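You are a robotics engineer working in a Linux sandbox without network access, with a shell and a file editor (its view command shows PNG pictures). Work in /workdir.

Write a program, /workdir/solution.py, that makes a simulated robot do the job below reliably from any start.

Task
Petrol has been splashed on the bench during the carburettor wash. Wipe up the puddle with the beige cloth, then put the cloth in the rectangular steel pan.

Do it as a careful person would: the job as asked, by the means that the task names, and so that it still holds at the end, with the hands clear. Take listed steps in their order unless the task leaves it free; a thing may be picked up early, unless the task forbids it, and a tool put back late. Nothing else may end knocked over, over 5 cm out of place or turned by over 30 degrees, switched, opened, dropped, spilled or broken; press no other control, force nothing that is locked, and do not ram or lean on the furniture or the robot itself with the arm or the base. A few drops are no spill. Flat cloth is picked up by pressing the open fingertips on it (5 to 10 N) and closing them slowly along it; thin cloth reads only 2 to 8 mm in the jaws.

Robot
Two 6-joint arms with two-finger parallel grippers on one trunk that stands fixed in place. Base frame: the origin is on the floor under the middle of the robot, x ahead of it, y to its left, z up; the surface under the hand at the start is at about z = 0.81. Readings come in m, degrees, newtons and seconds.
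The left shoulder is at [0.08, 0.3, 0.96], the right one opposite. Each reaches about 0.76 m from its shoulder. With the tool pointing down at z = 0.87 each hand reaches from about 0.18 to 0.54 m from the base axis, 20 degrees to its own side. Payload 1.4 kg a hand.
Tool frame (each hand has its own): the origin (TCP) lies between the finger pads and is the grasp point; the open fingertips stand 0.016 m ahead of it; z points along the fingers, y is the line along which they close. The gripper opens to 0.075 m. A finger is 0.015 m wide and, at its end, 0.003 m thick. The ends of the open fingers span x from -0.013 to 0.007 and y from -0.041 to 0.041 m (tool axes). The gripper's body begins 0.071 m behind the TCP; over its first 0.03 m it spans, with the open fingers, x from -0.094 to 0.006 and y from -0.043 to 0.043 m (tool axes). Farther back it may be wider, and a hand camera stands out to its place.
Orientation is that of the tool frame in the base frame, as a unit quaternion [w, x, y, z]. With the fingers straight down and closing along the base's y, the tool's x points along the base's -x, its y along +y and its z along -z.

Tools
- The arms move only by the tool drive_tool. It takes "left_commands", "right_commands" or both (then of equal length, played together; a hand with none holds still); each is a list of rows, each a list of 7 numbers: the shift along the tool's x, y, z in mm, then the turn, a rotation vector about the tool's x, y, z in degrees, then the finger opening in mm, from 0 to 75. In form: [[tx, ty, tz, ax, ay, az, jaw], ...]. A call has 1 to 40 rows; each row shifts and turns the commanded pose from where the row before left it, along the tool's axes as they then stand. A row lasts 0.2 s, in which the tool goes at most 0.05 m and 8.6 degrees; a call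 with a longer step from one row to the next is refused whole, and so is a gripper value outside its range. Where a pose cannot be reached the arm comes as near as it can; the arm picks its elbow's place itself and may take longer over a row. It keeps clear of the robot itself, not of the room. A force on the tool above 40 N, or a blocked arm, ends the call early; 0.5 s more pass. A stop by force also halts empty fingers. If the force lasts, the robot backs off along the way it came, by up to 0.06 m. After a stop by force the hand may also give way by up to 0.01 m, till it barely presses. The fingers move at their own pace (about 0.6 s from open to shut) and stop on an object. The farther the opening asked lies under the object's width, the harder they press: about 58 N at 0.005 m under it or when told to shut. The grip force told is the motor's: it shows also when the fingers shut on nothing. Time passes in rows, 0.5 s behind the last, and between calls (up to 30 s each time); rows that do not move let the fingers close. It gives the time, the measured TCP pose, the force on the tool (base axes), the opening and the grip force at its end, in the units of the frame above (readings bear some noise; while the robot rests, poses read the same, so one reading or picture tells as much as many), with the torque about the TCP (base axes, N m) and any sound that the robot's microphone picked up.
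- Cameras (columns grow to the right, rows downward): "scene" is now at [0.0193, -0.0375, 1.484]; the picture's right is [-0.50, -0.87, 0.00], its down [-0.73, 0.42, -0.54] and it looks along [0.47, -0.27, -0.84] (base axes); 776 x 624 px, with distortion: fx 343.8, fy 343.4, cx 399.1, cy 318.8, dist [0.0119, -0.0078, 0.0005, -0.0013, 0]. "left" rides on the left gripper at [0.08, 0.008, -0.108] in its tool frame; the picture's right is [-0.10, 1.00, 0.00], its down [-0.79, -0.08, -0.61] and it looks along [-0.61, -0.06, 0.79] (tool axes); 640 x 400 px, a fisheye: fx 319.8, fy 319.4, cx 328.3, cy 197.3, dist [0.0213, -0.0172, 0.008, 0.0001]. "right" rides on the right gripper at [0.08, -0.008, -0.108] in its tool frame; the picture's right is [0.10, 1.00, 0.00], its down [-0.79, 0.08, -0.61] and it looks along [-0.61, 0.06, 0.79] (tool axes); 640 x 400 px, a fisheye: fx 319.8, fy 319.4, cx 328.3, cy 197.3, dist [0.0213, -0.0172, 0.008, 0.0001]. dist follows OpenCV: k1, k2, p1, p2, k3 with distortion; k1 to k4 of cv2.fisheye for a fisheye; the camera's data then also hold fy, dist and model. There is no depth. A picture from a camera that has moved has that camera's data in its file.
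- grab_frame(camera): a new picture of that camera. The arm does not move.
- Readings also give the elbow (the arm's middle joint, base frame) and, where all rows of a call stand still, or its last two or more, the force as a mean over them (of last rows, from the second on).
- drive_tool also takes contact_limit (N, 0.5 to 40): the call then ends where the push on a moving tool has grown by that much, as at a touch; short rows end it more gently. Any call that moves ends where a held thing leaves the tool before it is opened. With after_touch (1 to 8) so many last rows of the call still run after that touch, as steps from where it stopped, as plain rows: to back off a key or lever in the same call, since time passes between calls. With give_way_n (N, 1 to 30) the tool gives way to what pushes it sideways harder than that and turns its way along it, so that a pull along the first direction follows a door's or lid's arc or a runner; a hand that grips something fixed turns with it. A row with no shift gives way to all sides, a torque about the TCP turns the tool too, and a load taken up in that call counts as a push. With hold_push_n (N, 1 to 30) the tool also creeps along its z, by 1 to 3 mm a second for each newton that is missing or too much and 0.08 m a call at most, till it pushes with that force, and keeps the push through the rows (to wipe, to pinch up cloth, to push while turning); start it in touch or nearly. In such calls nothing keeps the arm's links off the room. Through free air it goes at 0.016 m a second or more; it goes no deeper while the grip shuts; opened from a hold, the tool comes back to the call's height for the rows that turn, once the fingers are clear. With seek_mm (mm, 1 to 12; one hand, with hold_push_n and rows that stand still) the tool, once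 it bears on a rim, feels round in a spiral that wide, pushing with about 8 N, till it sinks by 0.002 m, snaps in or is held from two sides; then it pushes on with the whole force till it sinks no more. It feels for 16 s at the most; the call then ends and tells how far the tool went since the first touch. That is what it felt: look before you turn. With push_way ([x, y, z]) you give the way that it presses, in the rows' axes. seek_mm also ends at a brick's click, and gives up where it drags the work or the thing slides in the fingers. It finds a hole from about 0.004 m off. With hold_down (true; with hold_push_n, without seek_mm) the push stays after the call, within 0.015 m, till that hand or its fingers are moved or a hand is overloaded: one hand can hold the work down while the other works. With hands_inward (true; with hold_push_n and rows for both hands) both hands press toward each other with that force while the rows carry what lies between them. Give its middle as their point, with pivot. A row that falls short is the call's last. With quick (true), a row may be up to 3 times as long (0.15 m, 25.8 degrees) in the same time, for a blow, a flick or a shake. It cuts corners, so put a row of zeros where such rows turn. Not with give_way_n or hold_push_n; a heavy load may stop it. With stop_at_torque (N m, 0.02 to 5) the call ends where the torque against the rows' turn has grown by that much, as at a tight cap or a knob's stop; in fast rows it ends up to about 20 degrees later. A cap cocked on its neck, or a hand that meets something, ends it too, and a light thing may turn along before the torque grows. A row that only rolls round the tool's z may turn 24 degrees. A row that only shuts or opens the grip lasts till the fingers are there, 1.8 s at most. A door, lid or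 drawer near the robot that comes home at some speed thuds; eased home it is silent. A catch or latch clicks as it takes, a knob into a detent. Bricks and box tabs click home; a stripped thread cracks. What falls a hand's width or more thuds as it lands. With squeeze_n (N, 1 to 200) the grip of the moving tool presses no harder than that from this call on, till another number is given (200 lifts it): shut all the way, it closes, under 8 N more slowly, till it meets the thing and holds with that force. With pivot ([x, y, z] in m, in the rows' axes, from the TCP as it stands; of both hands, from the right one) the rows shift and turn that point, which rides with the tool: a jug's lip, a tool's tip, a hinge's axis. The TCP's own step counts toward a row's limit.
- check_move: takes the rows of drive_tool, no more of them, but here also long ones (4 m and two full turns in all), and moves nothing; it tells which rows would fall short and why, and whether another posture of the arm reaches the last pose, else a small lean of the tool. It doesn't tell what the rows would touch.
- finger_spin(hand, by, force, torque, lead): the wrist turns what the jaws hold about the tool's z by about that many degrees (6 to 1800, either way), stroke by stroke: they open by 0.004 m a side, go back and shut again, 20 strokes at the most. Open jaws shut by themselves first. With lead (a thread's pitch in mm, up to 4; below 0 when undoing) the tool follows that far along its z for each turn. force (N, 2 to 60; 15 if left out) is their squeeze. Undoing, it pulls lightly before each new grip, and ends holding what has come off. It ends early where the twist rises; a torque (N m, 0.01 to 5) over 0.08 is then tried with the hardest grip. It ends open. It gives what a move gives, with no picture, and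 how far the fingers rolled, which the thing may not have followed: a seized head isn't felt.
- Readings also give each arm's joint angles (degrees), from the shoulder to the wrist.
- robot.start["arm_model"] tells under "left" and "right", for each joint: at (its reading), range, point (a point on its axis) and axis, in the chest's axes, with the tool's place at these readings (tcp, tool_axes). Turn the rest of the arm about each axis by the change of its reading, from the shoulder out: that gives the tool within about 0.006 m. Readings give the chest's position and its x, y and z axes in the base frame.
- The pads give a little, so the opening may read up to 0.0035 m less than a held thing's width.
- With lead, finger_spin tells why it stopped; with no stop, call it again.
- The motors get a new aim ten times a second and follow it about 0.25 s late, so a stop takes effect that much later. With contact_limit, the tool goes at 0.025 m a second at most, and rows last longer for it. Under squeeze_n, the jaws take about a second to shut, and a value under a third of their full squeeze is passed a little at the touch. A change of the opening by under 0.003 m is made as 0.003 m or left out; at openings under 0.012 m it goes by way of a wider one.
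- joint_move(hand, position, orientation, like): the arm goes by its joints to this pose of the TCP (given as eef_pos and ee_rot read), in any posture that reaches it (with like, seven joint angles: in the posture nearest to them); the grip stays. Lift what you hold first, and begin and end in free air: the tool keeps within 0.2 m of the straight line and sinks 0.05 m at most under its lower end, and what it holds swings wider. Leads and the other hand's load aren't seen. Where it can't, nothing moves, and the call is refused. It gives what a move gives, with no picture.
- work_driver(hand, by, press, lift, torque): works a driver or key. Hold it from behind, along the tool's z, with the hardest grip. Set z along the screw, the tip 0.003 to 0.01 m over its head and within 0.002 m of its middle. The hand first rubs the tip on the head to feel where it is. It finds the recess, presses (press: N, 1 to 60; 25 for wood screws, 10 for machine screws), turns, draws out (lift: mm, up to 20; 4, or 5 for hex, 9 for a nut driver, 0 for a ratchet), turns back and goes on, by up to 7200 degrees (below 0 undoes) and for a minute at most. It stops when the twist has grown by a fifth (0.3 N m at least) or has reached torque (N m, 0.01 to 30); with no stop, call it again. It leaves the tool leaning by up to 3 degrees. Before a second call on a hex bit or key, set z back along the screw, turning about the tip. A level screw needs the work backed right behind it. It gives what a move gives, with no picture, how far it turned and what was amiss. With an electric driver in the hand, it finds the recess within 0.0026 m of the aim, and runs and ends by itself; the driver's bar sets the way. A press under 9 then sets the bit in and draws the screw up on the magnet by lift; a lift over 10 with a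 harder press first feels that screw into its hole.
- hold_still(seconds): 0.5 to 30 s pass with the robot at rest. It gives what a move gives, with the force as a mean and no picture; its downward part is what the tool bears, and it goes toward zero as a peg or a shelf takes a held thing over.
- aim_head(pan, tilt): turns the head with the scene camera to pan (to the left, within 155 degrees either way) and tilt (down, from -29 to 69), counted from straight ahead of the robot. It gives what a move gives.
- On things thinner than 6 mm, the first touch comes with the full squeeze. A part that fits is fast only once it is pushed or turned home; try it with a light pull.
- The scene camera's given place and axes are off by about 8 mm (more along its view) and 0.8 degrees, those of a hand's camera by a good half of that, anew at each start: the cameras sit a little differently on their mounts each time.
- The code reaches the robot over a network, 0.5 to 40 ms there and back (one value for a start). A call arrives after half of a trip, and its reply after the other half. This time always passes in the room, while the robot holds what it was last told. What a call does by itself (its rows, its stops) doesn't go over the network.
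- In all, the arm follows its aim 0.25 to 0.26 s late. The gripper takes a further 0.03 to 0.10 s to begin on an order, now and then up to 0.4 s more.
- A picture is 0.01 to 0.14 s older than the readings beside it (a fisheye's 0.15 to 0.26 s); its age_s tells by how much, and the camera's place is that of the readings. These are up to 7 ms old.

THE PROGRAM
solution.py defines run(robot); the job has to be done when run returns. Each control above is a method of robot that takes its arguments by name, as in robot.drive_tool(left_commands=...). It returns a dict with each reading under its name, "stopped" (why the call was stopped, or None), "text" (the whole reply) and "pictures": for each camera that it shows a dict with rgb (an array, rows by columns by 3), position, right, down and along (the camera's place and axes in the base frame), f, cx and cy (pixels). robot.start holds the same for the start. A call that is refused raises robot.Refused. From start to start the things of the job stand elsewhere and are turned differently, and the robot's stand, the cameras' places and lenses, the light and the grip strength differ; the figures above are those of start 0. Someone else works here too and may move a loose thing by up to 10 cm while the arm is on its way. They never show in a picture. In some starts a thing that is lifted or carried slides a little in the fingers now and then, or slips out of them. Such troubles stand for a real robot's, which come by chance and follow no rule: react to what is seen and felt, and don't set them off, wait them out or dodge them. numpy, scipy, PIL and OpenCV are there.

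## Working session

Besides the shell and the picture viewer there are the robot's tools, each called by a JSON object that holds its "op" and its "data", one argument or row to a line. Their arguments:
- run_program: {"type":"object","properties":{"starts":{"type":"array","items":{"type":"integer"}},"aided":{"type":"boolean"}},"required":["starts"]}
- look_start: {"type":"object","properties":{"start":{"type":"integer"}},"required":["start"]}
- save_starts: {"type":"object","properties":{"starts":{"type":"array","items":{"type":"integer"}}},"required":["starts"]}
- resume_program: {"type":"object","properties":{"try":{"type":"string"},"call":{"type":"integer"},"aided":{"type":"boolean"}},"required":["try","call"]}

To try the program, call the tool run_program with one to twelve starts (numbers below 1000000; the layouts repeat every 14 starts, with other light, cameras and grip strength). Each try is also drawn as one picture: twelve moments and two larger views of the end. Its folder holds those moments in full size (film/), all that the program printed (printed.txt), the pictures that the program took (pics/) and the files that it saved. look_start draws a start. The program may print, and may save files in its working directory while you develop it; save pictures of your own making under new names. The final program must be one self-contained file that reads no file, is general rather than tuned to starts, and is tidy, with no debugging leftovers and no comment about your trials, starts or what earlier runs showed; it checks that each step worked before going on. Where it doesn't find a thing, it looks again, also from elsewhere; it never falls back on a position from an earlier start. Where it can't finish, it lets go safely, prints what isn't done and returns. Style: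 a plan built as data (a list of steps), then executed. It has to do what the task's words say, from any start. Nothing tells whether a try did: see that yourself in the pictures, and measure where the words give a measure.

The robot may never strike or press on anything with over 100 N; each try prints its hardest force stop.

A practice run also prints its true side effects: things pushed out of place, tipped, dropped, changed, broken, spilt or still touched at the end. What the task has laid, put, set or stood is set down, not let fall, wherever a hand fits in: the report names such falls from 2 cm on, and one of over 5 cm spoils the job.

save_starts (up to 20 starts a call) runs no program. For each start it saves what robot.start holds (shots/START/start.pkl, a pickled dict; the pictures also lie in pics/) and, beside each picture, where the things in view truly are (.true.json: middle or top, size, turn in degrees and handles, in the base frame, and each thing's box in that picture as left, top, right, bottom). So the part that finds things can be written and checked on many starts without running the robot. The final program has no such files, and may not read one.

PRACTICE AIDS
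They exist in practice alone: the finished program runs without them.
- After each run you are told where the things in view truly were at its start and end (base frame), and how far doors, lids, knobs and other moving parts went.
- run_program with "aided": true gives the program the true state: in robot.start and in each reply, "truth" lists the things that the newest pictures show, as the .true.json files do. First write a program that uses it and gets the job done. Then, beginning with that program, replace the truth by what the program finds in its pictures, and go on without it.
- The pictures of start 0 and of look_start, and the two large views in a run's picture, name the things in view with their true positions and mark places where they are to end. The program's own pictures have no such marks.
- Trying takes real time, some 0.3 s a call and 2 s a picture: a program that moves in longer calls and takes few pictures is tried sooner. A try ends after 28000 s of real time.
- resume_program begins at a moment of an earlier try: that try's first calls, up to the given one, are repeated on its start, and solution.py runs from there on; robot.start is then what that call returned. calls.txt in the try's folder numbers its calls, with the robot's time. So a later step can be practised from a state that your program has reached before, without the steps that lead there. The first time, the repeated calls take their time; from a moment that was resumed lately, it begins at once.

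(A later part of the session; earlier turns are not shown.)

```bash
cd /workdir && sed -n 1,48p runs/010_start11/log.txt | grep dp= | cut -c1-215; for r in runs/0{08,09,10}_*; do echo -n "$r: "; grep dp= $r/log.txt | head -10 | tail -6 | sed 's/ t=.*//; s/^[0-9]* //' | tr '\n' ' '; echo; done
```

```text
1 dp=[-2, 1, -5] da=[0, 1, 0] t=1.2 rise<park_left_arm<run l n=3  p=[0.3046, 0.3009, 0.9398] F=[-2.0, -0.6, -2.3] w=0.0749 q=[-0.4, 4.8, 0.0, 108.9, 66.7, 89.6, -0.3]  (2s)
2 dp=[0, 0, -5] da=[0, 0, 0] t=2.1 follow<move<rise l n=2  p=[0.3042, 0.3011, 0.9854] F=[-2.5, 0.4, -3.4] w=0.0749 q=[-0.4, 4.0, 0.0, 99.4, 77.2, 89.7, -0.4]  (1s)
3 dp=[2, 2, 0] da=[0, 0, 1] t=3.9 follow<move<park_left_arm l n=6  p=[0.2258, 0.4172, 0.9995] F=[2.0, 0.0, 1.1] w=0.0749 q=[-34.9, -5.6, 0.0, 105.4, 79.9, 90.3, -0.5]  (2s)
4 dp=[0, -1, -6] da=[0, 1, 0] t=5.0 rise<search<find_puddle r n=3  p=[0.3976, -0.2972, 0.9374] F=[0.1, 0.4, -2.0] w=0.0749 q=[0.3, 25.2, 0.0, 83.4, 71.9, 89.5, -0.3]  (1s)
5 dp=[0, 0, -4] da=[0, 1, 0] t=7.1 follow<move<rise r n=5  p=[0.3974, -0.2969, 1.0758] F=[5.3, 0.1, 2.5] w=0.0749 q=[0.4, 12.6, 0.0, 67.5, 82.8, 89.7, -0.2]  (3s)
6 dp=[0, -2, -2] da=[0, 1, -1] t=10.0 follow<move<search r n=12  p=[0.1689, -0.5706, 1.0779] F=[2.4, -3.5, 2.8] w=0.0749 q=[-68.0, 2.8, 0.0, 78.3, 82.4, 90.0, -0.7]  (3s)
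9 dp=[0, -2, -2] da=[0, 1, -1] t=13.2 follow<move<search r n=1  p=[0.1686, -0.5707, 1.0779] F=[1.9, -3.0, 3.4] w=0.0749 q=[-68.0, 2.8, 0.0, 78.3, 82.4, 90.0, -0.5]  (2s)
11 dp=[1, -1, 3] da=[0, -1, 1] t=17.3 follow<move<pick_up_cloth r n=17  p=[0.4527, -0.1791, 1.0833] F=[3.4, 0.2, 1.9] w=0.0749 q=[17.0, 25.4, 0.0, 49.3, 81.3, 89.9, 0.6]  (3s)
12 dp=[1, 0, 5] da=[0, -1, 0] t=19.4 follow<move<pick_up_cloth r n=8  p=[0.4535, -0.178, 0.8652] F=[3.6, 1.4, 1.2] w=0.0749 q=[17.1, 44.4, 0.0, 69.1, 65.8, 89.7, 0.1]  (2s)
14 dp=[3, 1, 22] da=[0, -1, 0] t=22.0 touch_down<press_down<_press r n=9 {'contact_limit': 5.0} p=[0.4551, -0.1771, 0.8319] F=[1.8, 0.5, 1.3] w=0.0749 q=[17.1, 46.3, 0.0, 73.4, 59.3, 89.7, 0.1] stopped in row 9 (rig
15 dp=[1, 0, -3] da=[0, -1, 0] t=23.4 set_jaw<press_down<_press r n=4 {'hold_push_n': 7.0} p=[0.4565, -0.1773, 0.8292] F=[7.0, 2.5, 5.7] w=0.0749 q=[17.1, 46.5, 0.0, 73.8, 58.4, 89.7, 0.1]  (17s)
16 dp=[1, -1, -5] da=[0, -1, 0] t=32.4 set_jaw<pick_up_cloth<run r n=10 {'hold_push_n': 7.0} p=[0.4559, -0.1781, 0.8272] F=[2.9, 0.6, 10.2] w=0.008 q=[17.2, 46.4, 0.0, 74.3, 57.9, 90.4, 0.3]  (133s)
17 dp=[-4, -1, -33] da=[0, 0, 0] t=33.5 rise<pick_up_cloth<run r n=3  p=[0.4518, -0.1793, 0.8537] F=[5.7, 0.5, -2.8] w=0.0072 q=[17.2, 45.6, 0.0, 69.9, 64.9, 90.4, 0.2]  (19s)
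18 dp=[14, 3, 5] da=[0, -2, 1] t=35.6 follow<move<rise r n=8  p=[0.4662, -0.1766, 1.0849] F=[6.2, 1.2, 1.9] w=0.0072 q=[16.8, 27.7, 0.0, 45.7, 81.0, 89.9, 0.2]  (29s)
19 dp=[0, -2, 5] da=[0, 0, 0] t=36.8 follow<move<rise r n=3  p=[0.4658, -0.1781, 1.156] F=[-4.9, -1.0, -6.2] w=0.0072 q=[16.7, 21.9, 0.0, 40.7, 78.8, 90.1, 0.3]  (14s)
20 dp=[-2, 1, 5] da=[0, 0, -1] t=40.4 follow<move<wipe r n=15  p=[0.3861, -0.2115, 1.1566] F=[3.6, 1.5, 4.8] w=0.0042 q=[5.4, 1.0, 0.0, 67.5, 84.1, 85.2, 80.6]  (53s)
21 dp=[9, 1, 19] da=[-2, 0, 1] t=43.1 follow<move<wipe r n=11  p=[0.4188, -0.0858, 0.8886] F=[-1.0, -1.2, 2.5] w=0.0042 q=[23.5, 14.4, 0.0, 116.0, 22.7, 86.7, 84.4]  (43s)
22 dp=[11, 5, 64] da=[-5, 0, 2] t=45.2 touch_down<press_down<_press r n=15 {'contact_limit': 5.0} p=[0.4294, -0.0804, 0.8741] F=[0.4, -0.3, 0.8] w=0.0042 q=[23.5, 16.7, 0.0, 118.4, 15.0, 86.5, 85.2] stopped in row 7
23 dp=[2, 0, -3] da=[-5, 0, 2] t=46.5 set_jaw<press_down<_press r n=4 {'hold_push_n': 5.0} p=[0.4309, -0.0801, 0.8711] F=[-1.0, 0.0, 3.9] w=0.0042 q=[23.5, 17.1, 0.0, 118.8, 13.8, 86.5, 85.2]  (27s)
24 dp=[23, 5, -15] da=[-10, -2, 2] t=54.5 follow<wipe<run r n=37 {'hold_push_n': 5.0} p=[0.5085, 0.1444, 0.856] F=[0.5, -1.4, 5.4] w=0.0042 q=[40.4, 57.0, 0.0, 59.4, 26.7, 88.8, 87.4]  (223s)
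25 dp=[-21, -8, -53] da=[-4, -1, 2] t=55.6 rise<wipe<run r n=3  p=[0.4879, 0.136, 0.8632] F=[-0.2, -0.7, -3.8] w=0.0042 q=[41.0, 55.9, 0.0, 56.6, 36.6, 88.6, 87.4]  (26s)
26 dp=[-2, -2, 5] da=[-4, -1, 1] t=56.6 follow<move<rise r n=2  p=[0.4858, 0.1336, 0.9152] F=[1.4, 0.5, -1.3] w=0.0042 q=[41.1, 50.1, 0.0, 56.9, 39.2, 88.9, 87.4]  (16s)
27 dp=[-14, -1, -5] da=[-4, -1, 1] t=59.1 follow<move<wipe r n=10  p=[0.3285, -0.0178, 1.0746] F=[2.2, 3.3, 2.7] w=0.0042 q=[39.4, 1.5, 0.0, 88.3, 60.8, 88.8, 86.1]  (35s)
28 dp=[-27, -8, -15] da=[-3, 1, 1] t=61.5 follow<move<search r n=8  p=[0.3612, -0.2203, 1.1368] F=[1.9, 0.2, 2.6] w=0.0042 q=[3.4, -9.9, 0.0, 84.4, 75.6, 83.5, 80.7]  (32s)
29 dp=[-2, -3, 3] da=[-3, 1, 1] t=62.5 follow<move<search r n=2  p=[0.3863, -0.2147, 1.1543] F=[-2.7, -0.4, -6.3] w=0.0042 q=[4.2, -3.3, 0.0, 74.4, 78.1, 83.9, 81.6]  (15s)
31 dp=[-6, 2, -10] da=[-2, -2, 4] t=68.0 follow<move<hover_over_pan r n=24  p=[0.3707, -0.5121, 1.141] F=[3.0, -0.9, 2.2] w=0.0046 q=[-30.3, 9.7, 0.0, 60.0, 77.9, 88.9, -42.6]  (70s)
32 dp=[-1, 0, 3] da=[-1, -3, 4] t=68.8 follow<move<hover_over_pan r n=1  p=[0.3757, -0.5139, 1.1547] F=[-5.1, 3.4, -8.6] w=0.0046 q=[-30.1, 12.5, 0.0, 53.1, 81.1, 89.0, -42.6]  (11s)
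34 dp=[12, 1, 1] da=[0, -3, 2] t=71.8 follow<move<put_cloth_in_pan r n=12  p=[0.3891, -0.5126, 0.9314] F=[4.5, -3.4, 1.6] w=0.0042 q=[-29.2, 24.8, 0.0, 84.7, 60.8, 88.2, -43.3]  (38s)
36 dp=[0, 0, -7] da=[-3, -2, 3] t=74.1 follow<move<_set_down r n=8  p=[0.3767, -0.5132, 1.1446] F=[0.9, 0.1, -2.3] w=0.0042 q=[-30.0, 13.4, 0.0, 53.6, 81.8, 88.6, -43.4]  (29s)
37 dp=[-5, -2, 2] da=[-2, -2, 4] t=75.2 follow<move<_set_down r n=3  p=[0.4562, -0.5161, 1.1538] F=[4.4, -3.1, 4.7] w=0.0042 q=[-24.9, 22.6, 0.0, 43.3, 74.1, 89.7, -43.2]  (14s)
38 dp=[31, -13, 13] da=[4, -8, 2] t=77.8 follow<move<_set_down r n=10  p=[0.4918, -0.5262, 0.9828] F=[-7.8, 3.9, -7.4] w=0.0042 q=[-24.7, 45.3, 0.0, 40.6, 77.4, 88.1, -44.1]  (37s)
39 dp=[11, -3, -6] da=[2, -2, 0] t=78.7 follow<move<_set_down r n=2  p=[0.472, -0.5166, 0.9639] F=[4.2, -2.9, -1.6] w=0.0042 q=[-23.8, 44.7, 0.0, 45.9, 79.0, 90.2, -45.8]  (11s)
40 dp=[-20, 14, 5] da=[-4, 4, -2] t=80.1 follow<move<_set_down r n=4  p=[0.3932, -0.4995, 0.9351] F=[5.9, -2.1, 1.7] w=0.0042 q=[-26.0, 31.0, 0.0, 75.0, 71.8, 90.5, -46.3]  (22s)
41 dp=[-13, 6, 9] da=[-4, 4, -1] t=84.4 touch_down<set_cloth_down<_set_down r n=17 {'contact_limit': 8.0} p=[0.3799, -0.4934, 0.85] F=[0.9, -0.2, 3.7] w=0.0042 q=[-26.1, 31.5, 0.0, 94.2, 51.7, 90.5, -46.2]  (79s)
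42 dp=[-16, 7, 7] da=[-5, 4, -1] t=85.5 set_jaw<set_cloth_down<_set_down r n=2  p=[0.3777, -0.4922, 0.8485] F=[-2.1, 0.0, 2.6] w=0.0445 q=[-26.1, 31.7, 0.0, 94.2, 52.2, 90.4, -46.0]  (22s)
43 dp=[2, -2, -15] da=[-6, 5, -1] t=86.7 rise<set_cloth_down<_set_down r n=3  p=[0.3796, -0.4938, 0.8939] F=[0.0, 1.7, -4.0] w=0.0445 q=[-26.2, 31.0, 0.0, 84.7, 64.2, 90.4, -46.0]  (19s)
44 dp=[36, -17, -84] da=[-8, 6, -1] t=88.0 follow<move<rise r n=6  p=[0.4154, -0.5112, 0.9957] F=[-8.1, 4.0, -5.6] w=0.0445 q=[-26.2, 33.1, 0.0, 57.7, 81.4, 90.2, -46.0]  (7s)
runs/008_start32: dp=[1, 0, -4] da=[0, 1, 0] dp=[0, 0, 0] da=[0, 0, 0] dp=[-1, 0, 0] da=[0, 0, 0] dp=[-2, -1, 3] da=[0, 0, 0] dp=[0, 0, 9] da=[0, -1, 0] dp=[0, 0, 21] da=[0, -1, 0] 
runs/008_start33: dp=[1, 2, -4] da=[0, 1, 0] dp=[1, -3, -1] da=[0, 0, 0] dp=[0, -3, -2] da=[0, 0, 0] dp=[-1, -3, 1] da=[0, 0, 0] dp=[2, 0, 8] da=[0, -1, 0] dp=[2, 0, 23] da=[0, 0, 0] 
runs/008_start34: dp=[-3, 1, -3] da=[0, 1, 0] dp=[-1, -2, 0] da=[0, 0, 0] dp=[-1, -1, 0] da=[0, 0, 0] dp=[0, 0, 2] da=[0, 0, 0] dp=[2, 0, 4] da=[0, -1, 0] dp=[2, 1, 22] da=[0, -1, 0] 
runs/008_start35: dp=[0, -1, -3] da=[0, 1, 0] dp=[2, -2, 0] da=[0, 0, 0] dp=[2, -2, 0] da=[0, 0, 0] dp=[0, -1, 1] da=[0, 0, 0] dp=[2, 1, 5] da=[0, -1, 0] dp=[0, 1, 20] da=[0, 0, 0] 
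runs/008_start36: dp=[0, -1, -4] da=[0, 1, 0] dp=[-2, -1, 0] da=[0, 0, 0] dp=[-2, -1, 0] da=[0, 0, 0] dp=[1, -3, -5] da=[0, 1, 0] dp=[4, -1, 7] da=[0, -1, 0] dp=[3, -2, 55] da=[0, 0, 0] 
runs/008_start38: dp=[1, 0, -4] da=[0, 1, 0] dp=[2, -2, -1] da=[0, 0, 0] dp=[2, -1, -1] da=[0, 0, 0] dp=[-1, -2, 0] da=[0, 0, 0] dp=[4, 0, 6] da=[0, -1, 0] dp=[3, -1, 21] da=[0, -1, 0] 
runs/008_start39: dp=[0, -1, -6] da=[0, 1, 0] dp=[0, -1, -2] da=[0, 0, -1] dp=[0, -1, -2] da=[0, 0, -1] dp=[7, 1, 4] da=[0, -2, 1] dp=[2, 2, 7] da=[0, -1, 0] dp=[2, 3, 22] da=[0, -1, 0] 
runs/008_start41: dp=[0, 1, -7] da=[0, 1, 0] dp=[2, -1, -2] da=[0, 0, 0] dp=[2, -1, -2] da=[0, 0, 0] dp=[0, -3, 3] da=[0, 0, 0] dp=[2, 0, 5] da=[0, -1, 0] dp=[-1, 0, 21] da=[0, 0, 0] 
runs/009_start0: dp=[2, 1, -4] da=[0, 1, 0] dp=[2, -1, 0] da=[0, 0, 0] dp=[2, 0, 0] da=[0, 0, 0] dp=[-2, 0, 1] da=[0, 0, 0] dp=[3, 1, 5] da=[0, -1, 0] dp=[0, 1, 20] da=[0, 0, 0] 
runs/009_start1: dp=[1, 0, -4] da=[0, 1, 0] dp=[1, -2, -1] da=[0, 0, 0] dp=[1, -2, -1] da=[0, 0, 0] dp=[-2, -1, 1] da=[0, 0, 0] dp=[2, 0, 6] da=[0, -1, 0] dp=[1, 0, 20] da=[0, 0, 0] 
runs/009_start10: dp=[0, -2, -6] da=[0, 1, 0] dp=[3, -4, -1] da=[0, 0, -1] dp=[2, -4, -1] da=[0, 0, -1] dp=[-1, -2, 1] da=[0, 0, 0] dp=[3, 0, 8] da=[0, -1, 0] dp=[3, 0, 21] da=[0, -1, 0] 
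runs/009_start11: dp=[-1, 0, -7] da=[0, 1, 0] dp=[0, -1, -2] da=[0, 1, -1] dp=[0, -1, -2] da=[0, 1, -1] dp=[-1, -1, 2] da=[0, -1, 0] dp=[1, 0, 7] da=[0, -1, 0] dp=[2, 1, 22] da=[0, -1, 0] 
runs/009_start13: dp=[-1, -1, -5] da=[0, 1, 0] dp=[1, -2, -2] da=[0, 0, 0] dp=[1, -2, -2] da=[0, 0, 0] dp=[-3, -1, 2] da=[0, 0, 0] dp=[1, 1, 4] da=[0, -1, 0] dp=[2, 1, 21] da=[0, -1, 0] 
runs/009_start2: dp=[0, -1, -1] da=[0, 0, 0] dp=[-1, -1, -1] da=[0, 0, 0] dp=[-1, -1, -1] da=[0, 0, 0] dp=[-2, -1, 1] da=[0, 0, 0] dp=[2, 2, 7] da=[0, -1, 0] dp=[1, 1, 22] da=[0, -1, 0] 
runs/009_start5: dp=[1, 0, -5] da=[0, 1, 0] dp=[1, -1, -1] da=[0, 0, 0] dp=[0, -1, -1] da=[0, 0, 0] dp=[-3, 0, 2] da=[0, 0, 0] dp=[1, 1, 6] da=[0, -1, 0] dp=[-1, 1, 22] da=[0, -1, 0] 
runs/009_start8: dp=[3, 0, -5] da=[0, 1, 0] dp=[0, -2, -1] da=[0, 0, 0] dp=[0, -2, -1] da=[0, 0, 0] dp=[0, 0, 3] da=[0, 0, 0] dp=[0, 2, 6] da=[0, -1, 0] dp=[2, 2, 22] da=[0, -1, 0] 
runs/010_start1: dp=[0, -1, -4] da=[0, 1, 0] dp=[1, -2, -1] da=[0, 0, 0] dp=[0, -2, -1] da=[0, 0, 0] dp=[-3, 0, 1] da=[0, 0, 0] dp=[1, 0, 6] da=[0, -1, 0] dp=[0, 0, 23] da=[0, 0, 0] 
runs/010_start10: dp=[-1, -2, -6] da=[0, 1, 0] dp=[1, -2, -2] da=[0, 0, 0] dp=[1, -2, -2] da=[0, 0, 0] dp=[0, -1, 2] da=[0, 0, 0] dp=[2, 0, 8] da=[0, -1, 0] dp=[1, 0, 58] da=[0, -1, 0] 
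runs/010_start11: dp=[0, 0, -4] da=[0, 1, 0] dp=[0, -2, -2] da=[0, 1, -1] dp=[0, -2, -2] da=[0, 1, -1] dp=[1, -1, 3] da=[0, -1, 1] dp=[1, 0, 5] da=[0, -1, 0] dp=[3, 1, 22] da=[0, -1, 0] 
runs/010_start13: dp=[0, 0, -4] da=[0, 1, 0] dp=[1, -1, -2] da=[0, 0, 0] dp=[1, -1, -2] da=[0, 0, 0] dp=[-3, -1, 2] da=[0, 0, 0] dp=[2, 1, 7] da=[0, -1, 0] dp=[-1, 0, 20] da=[0, 0, 0] 
runs/010_start14: dp=[1, 0, -4] da=[0, 1, 0] dp=[1, -1, -1] da=[0, 0, 0] dp=[1, -1, -1] da=[0, 0, 0] dp=[-1, 0, 1] da=[0, 0, 0] dp=[2, 0, 5] da=[0, -1, 0] dp=[2, 1, 21] da=[0, -1, 0] 
runs/010_start2: dp=[0, -1, -3] da=[0, 1, 0] dp=[-2, 0, -1] da=[0, 0, 0] dp=[-2, 0, -1] da=[0, 0, 0] dp=[-2, -1, 1] da=[0, 0, 0] dp=[2, 1, 7] da=[0, -1, 0] dp=[-1, 0, 33] da=[0, 0, 0] 
runs/010_start5: dp=[1, 0, -4] da=[0, 1, 0] dp=[1, -1, -1] da=[0, 0, 0] dp=[0, -1, -1] da=[0, 0, 0] dp=[-3, -1, 2] da=[0, 0, 0] dp=[0, 0, 6] da=[0, -1, 0] dp=[-1, 0, 21] da=[0, 0, 0] 
runs/010_start8: dp=[2, -1, -5] da=[0, 1, 0] dp=[0, -1, -1] da=[0, 0, 0] dp=[-1, -1, -1] da=[0, 0, 0] dp=[0, -1, 2] da=[0, 0, 0] dp=[2, 1, 6] da=[0, -1, 0] dp=[0, 1, 4] da=[0, -1, 0] 
```

```bash
cd /workdir && cat build.sh && cat p_head.py && cat p_mot.py
```

```text
#!/bin/sh
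cd /workdir; cat p_head.py p_vis.py p_mot.py p_job.py "$@" > solution.py; python3 -c "import ast;ast.parse(open('solution.py').read())"
"""Wipe the petrol puddle off the bench with the cloth, then put the cloth in the steel pan.

The head camera finds the things; the right arm does the work. Lengths are in metres and
angles in degrees, in the robot's base frame.
"""
from collections import namedtuple

import cv2
import numpy as np
from scipy import ndimage
from scipy.spatial.transform import Rotation

# The bench and the things on it.
BENCH_Z = 0.81
PAN_LENGTH, PAN_WIDTH, PAN_HEIGHT = 0.26, 0.19, 0.06
RIM_Z = BENCH_Z + PAN_HEIGHT
FLAT_AREA = 0.075  # a cloth that covers less is crumpled
HEAP_Z = BENCH_Z + 0.025  # where a crumpled cloth's outline lies

# The robot.
ARM_ROOT = {"left": np.array([0.06, 0.3]), "right": np.array([0.06, -0.3])}
SHOULDER_OUT, SHOULDER_Z = 0.02, 0.96
UPPER_ARM, FOREARM = 0.264, 0.252
WRIST_IN_TOOL = np.array([-0.044, 0.0, -0.24])
CAMERA_IN_TOOL = np.array([0.08, 0.0, -0.108])
TIP_AHEAD = 0.016
JAW_OPEN = 75.0
PINCH_FORCE, WIPE_FORCE = 7.0, 5.0
WIPE_ROLL = 90.0  # keeps the hand's camera off the bench when the hand tilts

# The map of the bench: rows run along x, columns along y.
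CELL = 0.002
MAP_X, MAP_Y = np.meshgrid(np.arange(0.08, 0.84, CELL), np.arange(-0.86, 0.44, CELL), indexing="ij")
MAP_XY = np.stack([MAP_X, MAP_Y], axis=-1)


# ---------------------------------------------------------------- moving

class Setback(Exception):
    """A step didn't work out; the plan goes on from the first step that isn't done."""


def polar(point, hand="right"):
    """A point's bearing and distance from an arm's root."""
    x, y = np.asarray(point)[:2] - ARM_ROOT[hand]
    return np.degrees(np.arctan2(y, x)), np.hypot(x, y)


def from_polar(bearing, distance, hand="right"):
    return ARM_ROOT[hand] + distance * np.array([np.cos(np.radians(bearing)), np.sin(np.radians(bearing))])


def tool_axes(bearing, tilt, roll):
    """Fingers down, tilted away from the shoulder along the bearing, then rolled about themselves."""
    return Rotation.from_euler("ZYZ", [bearing, 180.0 - tilt, roll], degrees=True).as_matrix()


def least_tilt(distance, z, roll):
    """The smallest tilt at which neither the elbow nor the wrist is at the end of its range."""
    for tilt in range(80):
        wrist = np.array([distance, 0.0, z - SHOULDER_Z]) + tool_axes(0.0, tilt, roll) @ WRIST_IN_TOOL
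        out = np.hypot(wrist[0], wrist[1]) - SHOULDER_OUT
        span = np.hypot(out, wrist[2])
        if span < UPPER_ARM + FOREARM - 0.016:
            bend = np.arccos(np.clip((span ** 2 + FOREARM ** 2 - UPPER_ARM ** 2) / (2 * span * FOREARM), -1, 1))
            if np.degrees(np.arctan2(out, wrist[2]) + bend) + tilt > 83.0:
                return float(tilt)
    return 80.0


class Arm:
    """Drives one arm to places in the base frame and keeps track of its commanded pose."""

    def __init__(self, robot, hand, readings):
        self.robot, self.hand, self.readings = robot, hand, readings
        self.aim, self.aim_axes = tool_pose(readings, hand)
        self.roll, self.lean = 0.0, 0.0
        self.jaw = JAW_OPEN if self.opening > 0.03 else 0.0

    @property
    def position(self):
        return np.array(self.readings[self.hand + "_eef_pos"])

    @property
    def opening(self):
        return self.readings[self.hand + "_gripper_width"]

    def drive(self, rows, **options):
        """Play rows; return why they were stopped, or None."""
        for first in range(0, len(rows), 40):
            reply = self.robot.drive_tool(**{self.hand + "_commands": rows[first:first + 40]}, **options)
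            self.readings.update(reply)
            cut_short = reply["stopped"] or "out of reach" in reply["text"]
            if cut_short:
                break
        position, axes = tool_pose(self.readings, self.hand)
        if cut_short or np.linalg.norm(position - self.aim) > 0.018:
            self.aim = position
        astray = Rotation.from_matrix(axes.T @ self.aim_axes).magnitude() > np.radians(8.0)
        if (cut_short or astray) and not options:
            self.aim_axes = axes
        return reply["stopped"]

    def rows_to(self, position, axes, step):
        """Rows that take the commanded pose straight to a new one."""
        shift = position - self.aim
        turn = Rotation.from_matrix(self.aim_axes.T @ axes).as_rotvec()
        count = int(np.ceil(max(np.linalg.norm(shift) / (1.4 * step), np.degrees(np.linalg.norm(turn)) / 8.0, 1)))
        rows = []
        for _ in range(count):
            row = [*(1000 * shift @ self.aim_axes / count), *np.degrees(turn / count), self.jaw]
            rows.append([float(value) for value in row])
            self.aim_axes = self.aim_axes @ Rotation.from_rotvec(turn / count).as_matrix()
        self.aim = position
        return rows

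    def follow(self, points, roll=None, lean=None, step=0.03, **options):
        """Swing round the shoulder through (x, y, z) points, tilting by `lean` or as reach demands."""
        roll, lean = self.roll if roll is None else roll, self.lean if lean is None else lean
        rows = []
        for point in points:
            old = np.array([*polar(self.aim, self.hand), self.aim[2], self.roll, self.lean])
            new = np.array([*polar(point, self.hand), point[2], roll, lean])
            count = int(np.ceil(max(np.linalg.norm(point - self.aim) / step, np.abs(new - old)[[0, 3, 4]].max() / 6, 1)))
            for bearing, distance, z, self.roll, self.lean in np.linspace(old, new, count + 1)[1:]:
                tilt = max(self.lean, least_tilt(distance, z, self.roll))
                rows += self.rows_to(np.append(from_polar(bearing, distance, self.hand), z),
                                     tool_axes(bearing, tilt, self.roll), step)
        return self.drive(rows, **options)

    def move(self, xy, z, within=0.03, **how):
        """Go to a place through free air, and make sure that the hand got there."""
        goal = np.append(xy, z)
        for _ in range(3):
            stopped = self.follow([goal], **how)
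            if stopped:
                raise Setback(stopped)
            if np.linalg.norm(self.position - goal) < within:
                return
            self.aim = self.position
        if np.linalg.norm(self.position - goal) > 0.04:
            raise Setback("the hand fell short of its place")

    def rise(self, z):
        """Lift straight up to a height, taking back any push first."""
        if self.position[2] < RIM_Z + 0.08:
            self.aim = self.position
            self.drive(self.rows_to(self.aim + [0.0, 0.0, 0.06], self.aim_axes, 0.015))
        if self.position[2] < z - 0.03:
            self.move(self.position[:2], z)

    def touch_down(self, z, force):
        """Sink straight toward a height till the hand meets something."""
        self.drive(self.rows_to(np.append(self.aim[:2], z), self.aim_axes, 0.004), contact_limit=force)

    def push(self, force):
        """Options that keep the hand pushing straight down."""
        return {"hold_push_n": force, "push_way": [float(value) for value in -self.aim_axes[2]]}

    def set_jaw(self, openings, **options):
        """One still row for each opening, in mm."""
        self.jaw = float(openings[-1])
        return self.drive([[0.0] * 6 + [float(opening)] for opening in openings], **options)
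```

```bash
cd /workdir && cat p_job.py
```

```text
# ---------------------------------------------------------------- the job

HEAD_AIMS = [(-25.0, 60.0), (-50.0, 55.0), (0.0, 62.0)]
# Places for a hand, as bearing and distance from its arm's root.
LEFT_REST = (35.0, 0.2)
OVER_BENCH = (15.0, 0.34)
DRAWN_IN = (45.0, 0.4)
EMPTY_LOOKOUTS = [(-68.0, 0.29), (-30.0, 0.25), (50.0, 0.36)]
LADEN_LOOKOUTS = [OVER_BENCH, (-5.0, 0.32), DRAWN_IN]
CLEAR_Z = 1.08
REACHABLE = (np.linalg.norm(MAP_XY - ARM_ROOT["right"], axis=-1) < 0.7) & (MAP_X > 0.2) & (MAP_Y > -0.72)


def roll_toward(heading, point):
    """The roll that sets the hand's long side along a heading, so that the fingers close across it."""
    return (polar(point)[0] - heading + 90.0) % 180.0 - 90.0


def grasp_point(cloth, pan, missed):
    """The spot nearest the cloth's middle that is well on the cloth, clear of the pan's walls and untried."""
    allowed = REACHABLE & (pan_outline(pan, (-0.07, -0.045)) | ~pan_outline(pan, 0.06))
    depth = ndimage.distance_transform_edt(cloth.mask) * CELL * allowed
    for spot in missed[-2:]:
        depth[np.linalg.norm(MAP_XY - spot, axis=-1) < 0.025] *= 0.1
    if depth.max() == 0.0:
        raise Setback("no part of the cloth can be gripped")
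    spots = MAP_XY[depth >= min(0.035, 0.7 * depth.max())]
    return spots[np.argmin(np.linalg.norm(spots - cloth.middle, axis=1))]


def wiping_path(wet):
    """To and fro along y, in lanes that cover the wet cells, with a run-in from the dry bench."""
    (near, right), (far, left) = MAP_XY[wet].min(axis=0), MAP_XY[wet].max(axis=0)
    ends = [right - 0.025, left + 0.015]
    path = []
    for lane, x in enumerate(np.linspace(near, far - 0.015, max(3, int(np.ceil((far - near) / 0.04))))):
        path += [np.array([x, y]) for y in (ends[::-1] if lane % 2 else ends)]
    path[0] = path[0] - [0.0, 0.07]
    return [from_polar(bearing, min(distance, 0.67)) for bearing, distance in map(polar, path)]


class Job:
    """What is known of the job so far, and the actions that make up its steps."""

    def __init__(self, robot):
        self.robot = robot
        self.readings = dict(robot.start)
        self.left, self.arm = (Arm(robot, hand, self.readings) for hand in ("left", "right"))
        self.head = None
        self.pan = None
        self.puddle = self.wet = None  # the cells that were ever wet, and those that still are
        self.missed = []  # where the fingers failed to get the cloth
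        self.hang = 0.25  # how far the cloth hangs below the hand
        self.parked = self.gripped = self.dry = self.stowed = False

    # Looking.

    def look(self):
        """Take a picture; return a function that lays it out at a given height."""
        camera = self.robot.grab_frame(camera="scene")["pictures"]["scene"]
        spheres = arm_spheres(self.readings)
        return lambda height: View(camera, spheres, height)

    def search(self, what, find):
        """Look with the arm and the head in one place after another till `find` makes something of a picture."""
        laden = self.holding()
        self.arm.rise(CLEAR_Z)
        for lookout in LADEN_LOOKOUTS if laden else EMPTY_LOOKOUTS:
            self.arm.move(from_polar(*lookout), self.carry_height() if laden else CLEAR_Z,
                          lean=15.0, roll=self.arm.roll if laden else 0.0)
            for aim in HEAD_AIMS:
                if aim != self.head:
                    self.readings.update(self.robot.aim_head(pan=aim[0], tilt=aim[1]))
                    self.head = aim
                found = find(self.look())
                if found is not None:
                    return found
        raise Setback(f"{what} is not to be seen")

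    def spot_pan(self, picture):
        """The pan where it stood if nothing has changed there, else near that place or anywhere in reach."""
        view = picture(RIM_Z)
        if self.pan is not None:
            stayed = not has_moved(self.pan, view)
            if stayed and self.pan.score > 0.8:
                return self.pan
            pan = find_pan(view, self.pan.middle, 0.13)
            if stayed and pan.score < self.pan.score + 0.03:
                return self.pan
            if pan.score > 0.62:
                return pan
        pan = find_pan(view, from_polar(0.0, 0.34), 0.36)
        return pan if pan.score > 0.74 and polar(pan.middle)[1] < 0.65 else None

    def spot_petrol(self, view, region, least_area):
        """Keep well away from a hanging cloth, whose shaded folds look like petrol."""
        return find_petrol(view, region & bare_cells(view, 0.04 if self.holding() else 0.01), least_area)

    # The state of the hand.

    def holding(self):
        return self.gripped and self.arm.opening > 0.001

    def need_cloth(self):
        if not self.holding():
            raise Setback("the cloth has slipped out of the fingers")

    def carry_height(self):
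        return float(np.clip(RIM_Z + self.hang + 0.03, CLEAR_Z, 1.26))

    def press_down(self, force, highest=RIM_Z + 0.008):
        """Bring the fingertips down on what lies below them, and press."""
        self.arm.touch_down(BENCH_Z, 5.0)
        for _ in range(4):
            before = self.arm.position[2]
            self.arm.set_jaw([self.arm.jaw] * 4, **self.arm.push(force))
            if before - self.arm.position[2] < 0.004:
                break
        if self.arm.position[2] > highest:
            raise Setback("the hand came down on something above the bench")

    # The steps.

    def park_left_arm(self):
        self.left.rise(0.99)
        self.left.move(from_polar(*LEFT_REST, "left"), 1.0)
        self.parked = True

    def find_puddle(self):
        def spot(picture):
            self.pan = self.spot_pan(picture) or self.pan
            region = REACHABLE if self.pan is None else REACHABLE & ~pan_outline(self.pan, 0.04)
            return self.spot_petrol(picture(BENCH_Z), region, 0.001)

        self.puddle = self.wet = self.search("the puddle", spot)

    def pick_up_cloth(self):
        def spot(picture):
            pan, cloth = self.spot_pan(picture), find_cloth(picture(BENCH_Z))
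            if cloth is not None and cloth.area < FLAT_AREA:
                cloth = find_cloth(picture(HEAP_Z))
            return None if cloth is None or pan is None else (cloth, pan)

        self.gripped = False
        cloth, self.pan = self.search("the cloth or the pan", spot)
        flat = cloth.area >= FLAT_AREA
        point = grasp_point(cloth, self.pan, self.missed)
        in_pan = np.linalg.norm(point - self.pan.middle) < PAN_WIDTH / 2
        self.arm.jaw = JAW_OPEN
        self.arm.move(point, CLEAR_Z, lean=0.0 if flat else 8.0,
                      roll=roll_toward(self.pan.yaw + 90.0, point) if in_pan else 0.0)
        self.arm.move(point, BENCH_Z + 0.05 if flat else RIM_Z + 0.05, within=0.012)
        view = self.look()(BENCH_Z if flat else HEAP_Z)
        changed = morph((cloth_cells(view) ^ cloth.mask) & view.seen, cv2.MORPH_OPEN, 0.008)
        if area_of(changed & morph(cloth.mask, cv2.MORPH_DILATE, 0.12)) > 0.004:
            raise Setback("the cloth has been moved")
        self.missed.append(point)
        self.press_down(PINCH_FORCE, RIM_Z + (0.035 if in_pan else 0.008))
        self.arm.set_jaw([66, 57, 48, 40, 32, 24, 16, 8, 0, 0], **self.arm.push(PINCH_FORCE))
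        self.gripped = True
        self.hang = np.linalg.norm(MAP_XY[cloth.mask] - point, axis=1).max() + 0.015 if flat else 0.36
        if self.holding():
            self.arm.rise(CLEAR_Z)
        if not self.holding():
            raise Setback("the fingers didn't get the cloth")
        self.missed.clear()

    def wipe(self):
        path = wiping_path(self.wet)
        lean = max(least_tilt(polar(point)[1], BENCH_Z + TIP_AHEAD, WIPE_ROLL) for point in path)
        self.arm.rise(self.carry_height())
        self.arm.move(from_polar(*OVER_BENCH), self.carry_height(), roll=WIPE_ROLL, lean=lean)
        self.need_cloth()
        self.arm.move(path[0], BENCH_Z + 0.06)
        self.press_down(WIPE_FORCE)
        self.need_cloth()
        self.arm.aim = self.arm.position
        z = self.arm.aim[2]
        self.arm.follow([np.append(point, z) for point in path[1:]], step=0.018, **self.arm.push(WIPE_FORCE))
        self.arm.rise(BENCH_Z + 0.1)
        self.arm.move(from_polar(*DRAWN_IN), CLEAR_Z)
        self.check_bench()

    def check_bench(self):
        def spot(picture):
            view = picture(BENCH_Z)
            if area_of(self.puddle & bare_cells(view, 0.04)) < 0.95 * area_of(self.puddle):
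                return None
            return [self.spot_petrol(view, morph(self.puddle, cv2.MORPH_DILATE, 0.1), 0.0001)]

        self.need_cloth()
        [wet] = self.search("the wiped place", spot)
        if wet is not None:
            self.puddle, self.wet = self.puddle | wet, wet
            raise Setback(f"{1e4 * area_of(wet):.0f} square cm are still wet")
        self.dry = True

    def hover_over_pan(self):
        """Hang the cloth over the pan's middle, following the pan if it has been moved."""
        self.arm.rise(self.carry_height())
        for _ in range(4):
            old = self.pan
            self.arm.move(old.middle, self.carry_height(), within=0.012, lean=8.0, roll=roll_toward(old.yaw, old.middle))
            self.need_cloth()
            self.pan = self.spot_pan(self.look()) or self.search("the pan", self.spot_pan)
            if self.pan is old and np.linalg.norm(self.arm.position[:2] - old.middle) < 0.04:
                return
        raise Setback("the pan is not where it was seen")

    def put_cloth_in_pan(self):
        self.hover_over_pan()
        self.arm.move(self.pan.middle, RIM_Z + 0.06, step=0.02)
        if has_moved(self.pan, self.look()(RIM_Z)):
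            raise Setback("the pan has been moved")
        self.set_cloth_down()
        self.check_pan()

    def set_cloth_down(self):
        self.arm.touch_down(BENCH_Z + TIP_AHEAD + 0.015, 8.0)
        if self.arm.position[2] > RIM_Z + 0.01:
            self.press_down(3.0, RIM_Z + 0.02)
        self.arm.set_jaw([45.0, 45.0])
        self.gripped = False
        self.arm.rise(CLEAR_Z)

    def check_pan(self):
        def spot(picture):
            pan, cloth = self.spot_pan(picture), find_cloth(picture(RIM_Z))
            return None if pan is None or cloth is None else (cloth, pan)

        cloth, self.pan = self.search("the cloth or the pan", spot)
        outside = overhang(cloth, self.pan)
        if outside > 0.0007:
            raise Setback(f"{1e4 * outside:.0f} square cm of the cloth lie outside the pan")
        self.stowed = True

    def let_go(self):
        """Leave the cloth lying and the hand clear."""
        self.arm.rise(CLEAR_Z)
        if self.holding():
            self.arm.rise(self.carry_height())
            self.arm.move(from_polar(*OVER_BENCH), self.carry_height(), roll=0.0, lean=0.0)
            self.arm.move(from_polar(*OVER_BENCH), RIM_Z + 0.06)
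            self.set_cloth_down()


# ---------------------------------------------------------------- the plan

# The first step that isn't done comes next. Once its tries are used up, an essential step
# ends the job and any other is passed over.
Step = namedtuple("Step", "name action is_done tries essential")

PLAN = [
    Step("move the left arm out of the way", Job.park_left_arm, lambda job: job.parked, 2, False),
    Step("find the puddle", Job.find_puddle, lambda job: job.puddle is not None, 1, False),
    Step("pick up the cloth", Job.pick_up_cloth, lambda job: job.holding() or job.stowed, 10, True),
    Step("find the puddle under the cloth", Job.find_puddle, lambda job: job.puddle is not None, 2, True),
    Step("wipe up the puddle", Job.wipe, lambda job: job.dry, 6, False),
    Step("put the cloth in the pan", Job.put_cloth_in_pan, lambda job: job.stowed, 6, True),
]


def run(robot):
    job = Job(robot)
    tries = {step.name: 0 for step in PLAN}
    while True:
        step = next((step for step in PLAN
                     if not step.is_done(job) and (step.essential or tries[step.name] < step.tries)), None)
        if step is None or tries[step.name] >= step.tries:
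            break
        tries[step.name] += 1
        try:
            step.action(job)
        except (Setback, robot.Refused) as why:
            print(f"{step.name}: {why}")
    if job.dry and job.stowed:
        print("Done: the puddle is wiped up and the cloth lies in the pan.")
        return
    left_over = [step.name for step in PLAN if not step.is_done(job)]
    try:
        job.let_go()
    except (Setback, robot.Refused) as why:
        print(f"let go: {why}")
    print("Not done: " + "; ".join(left_over))
```

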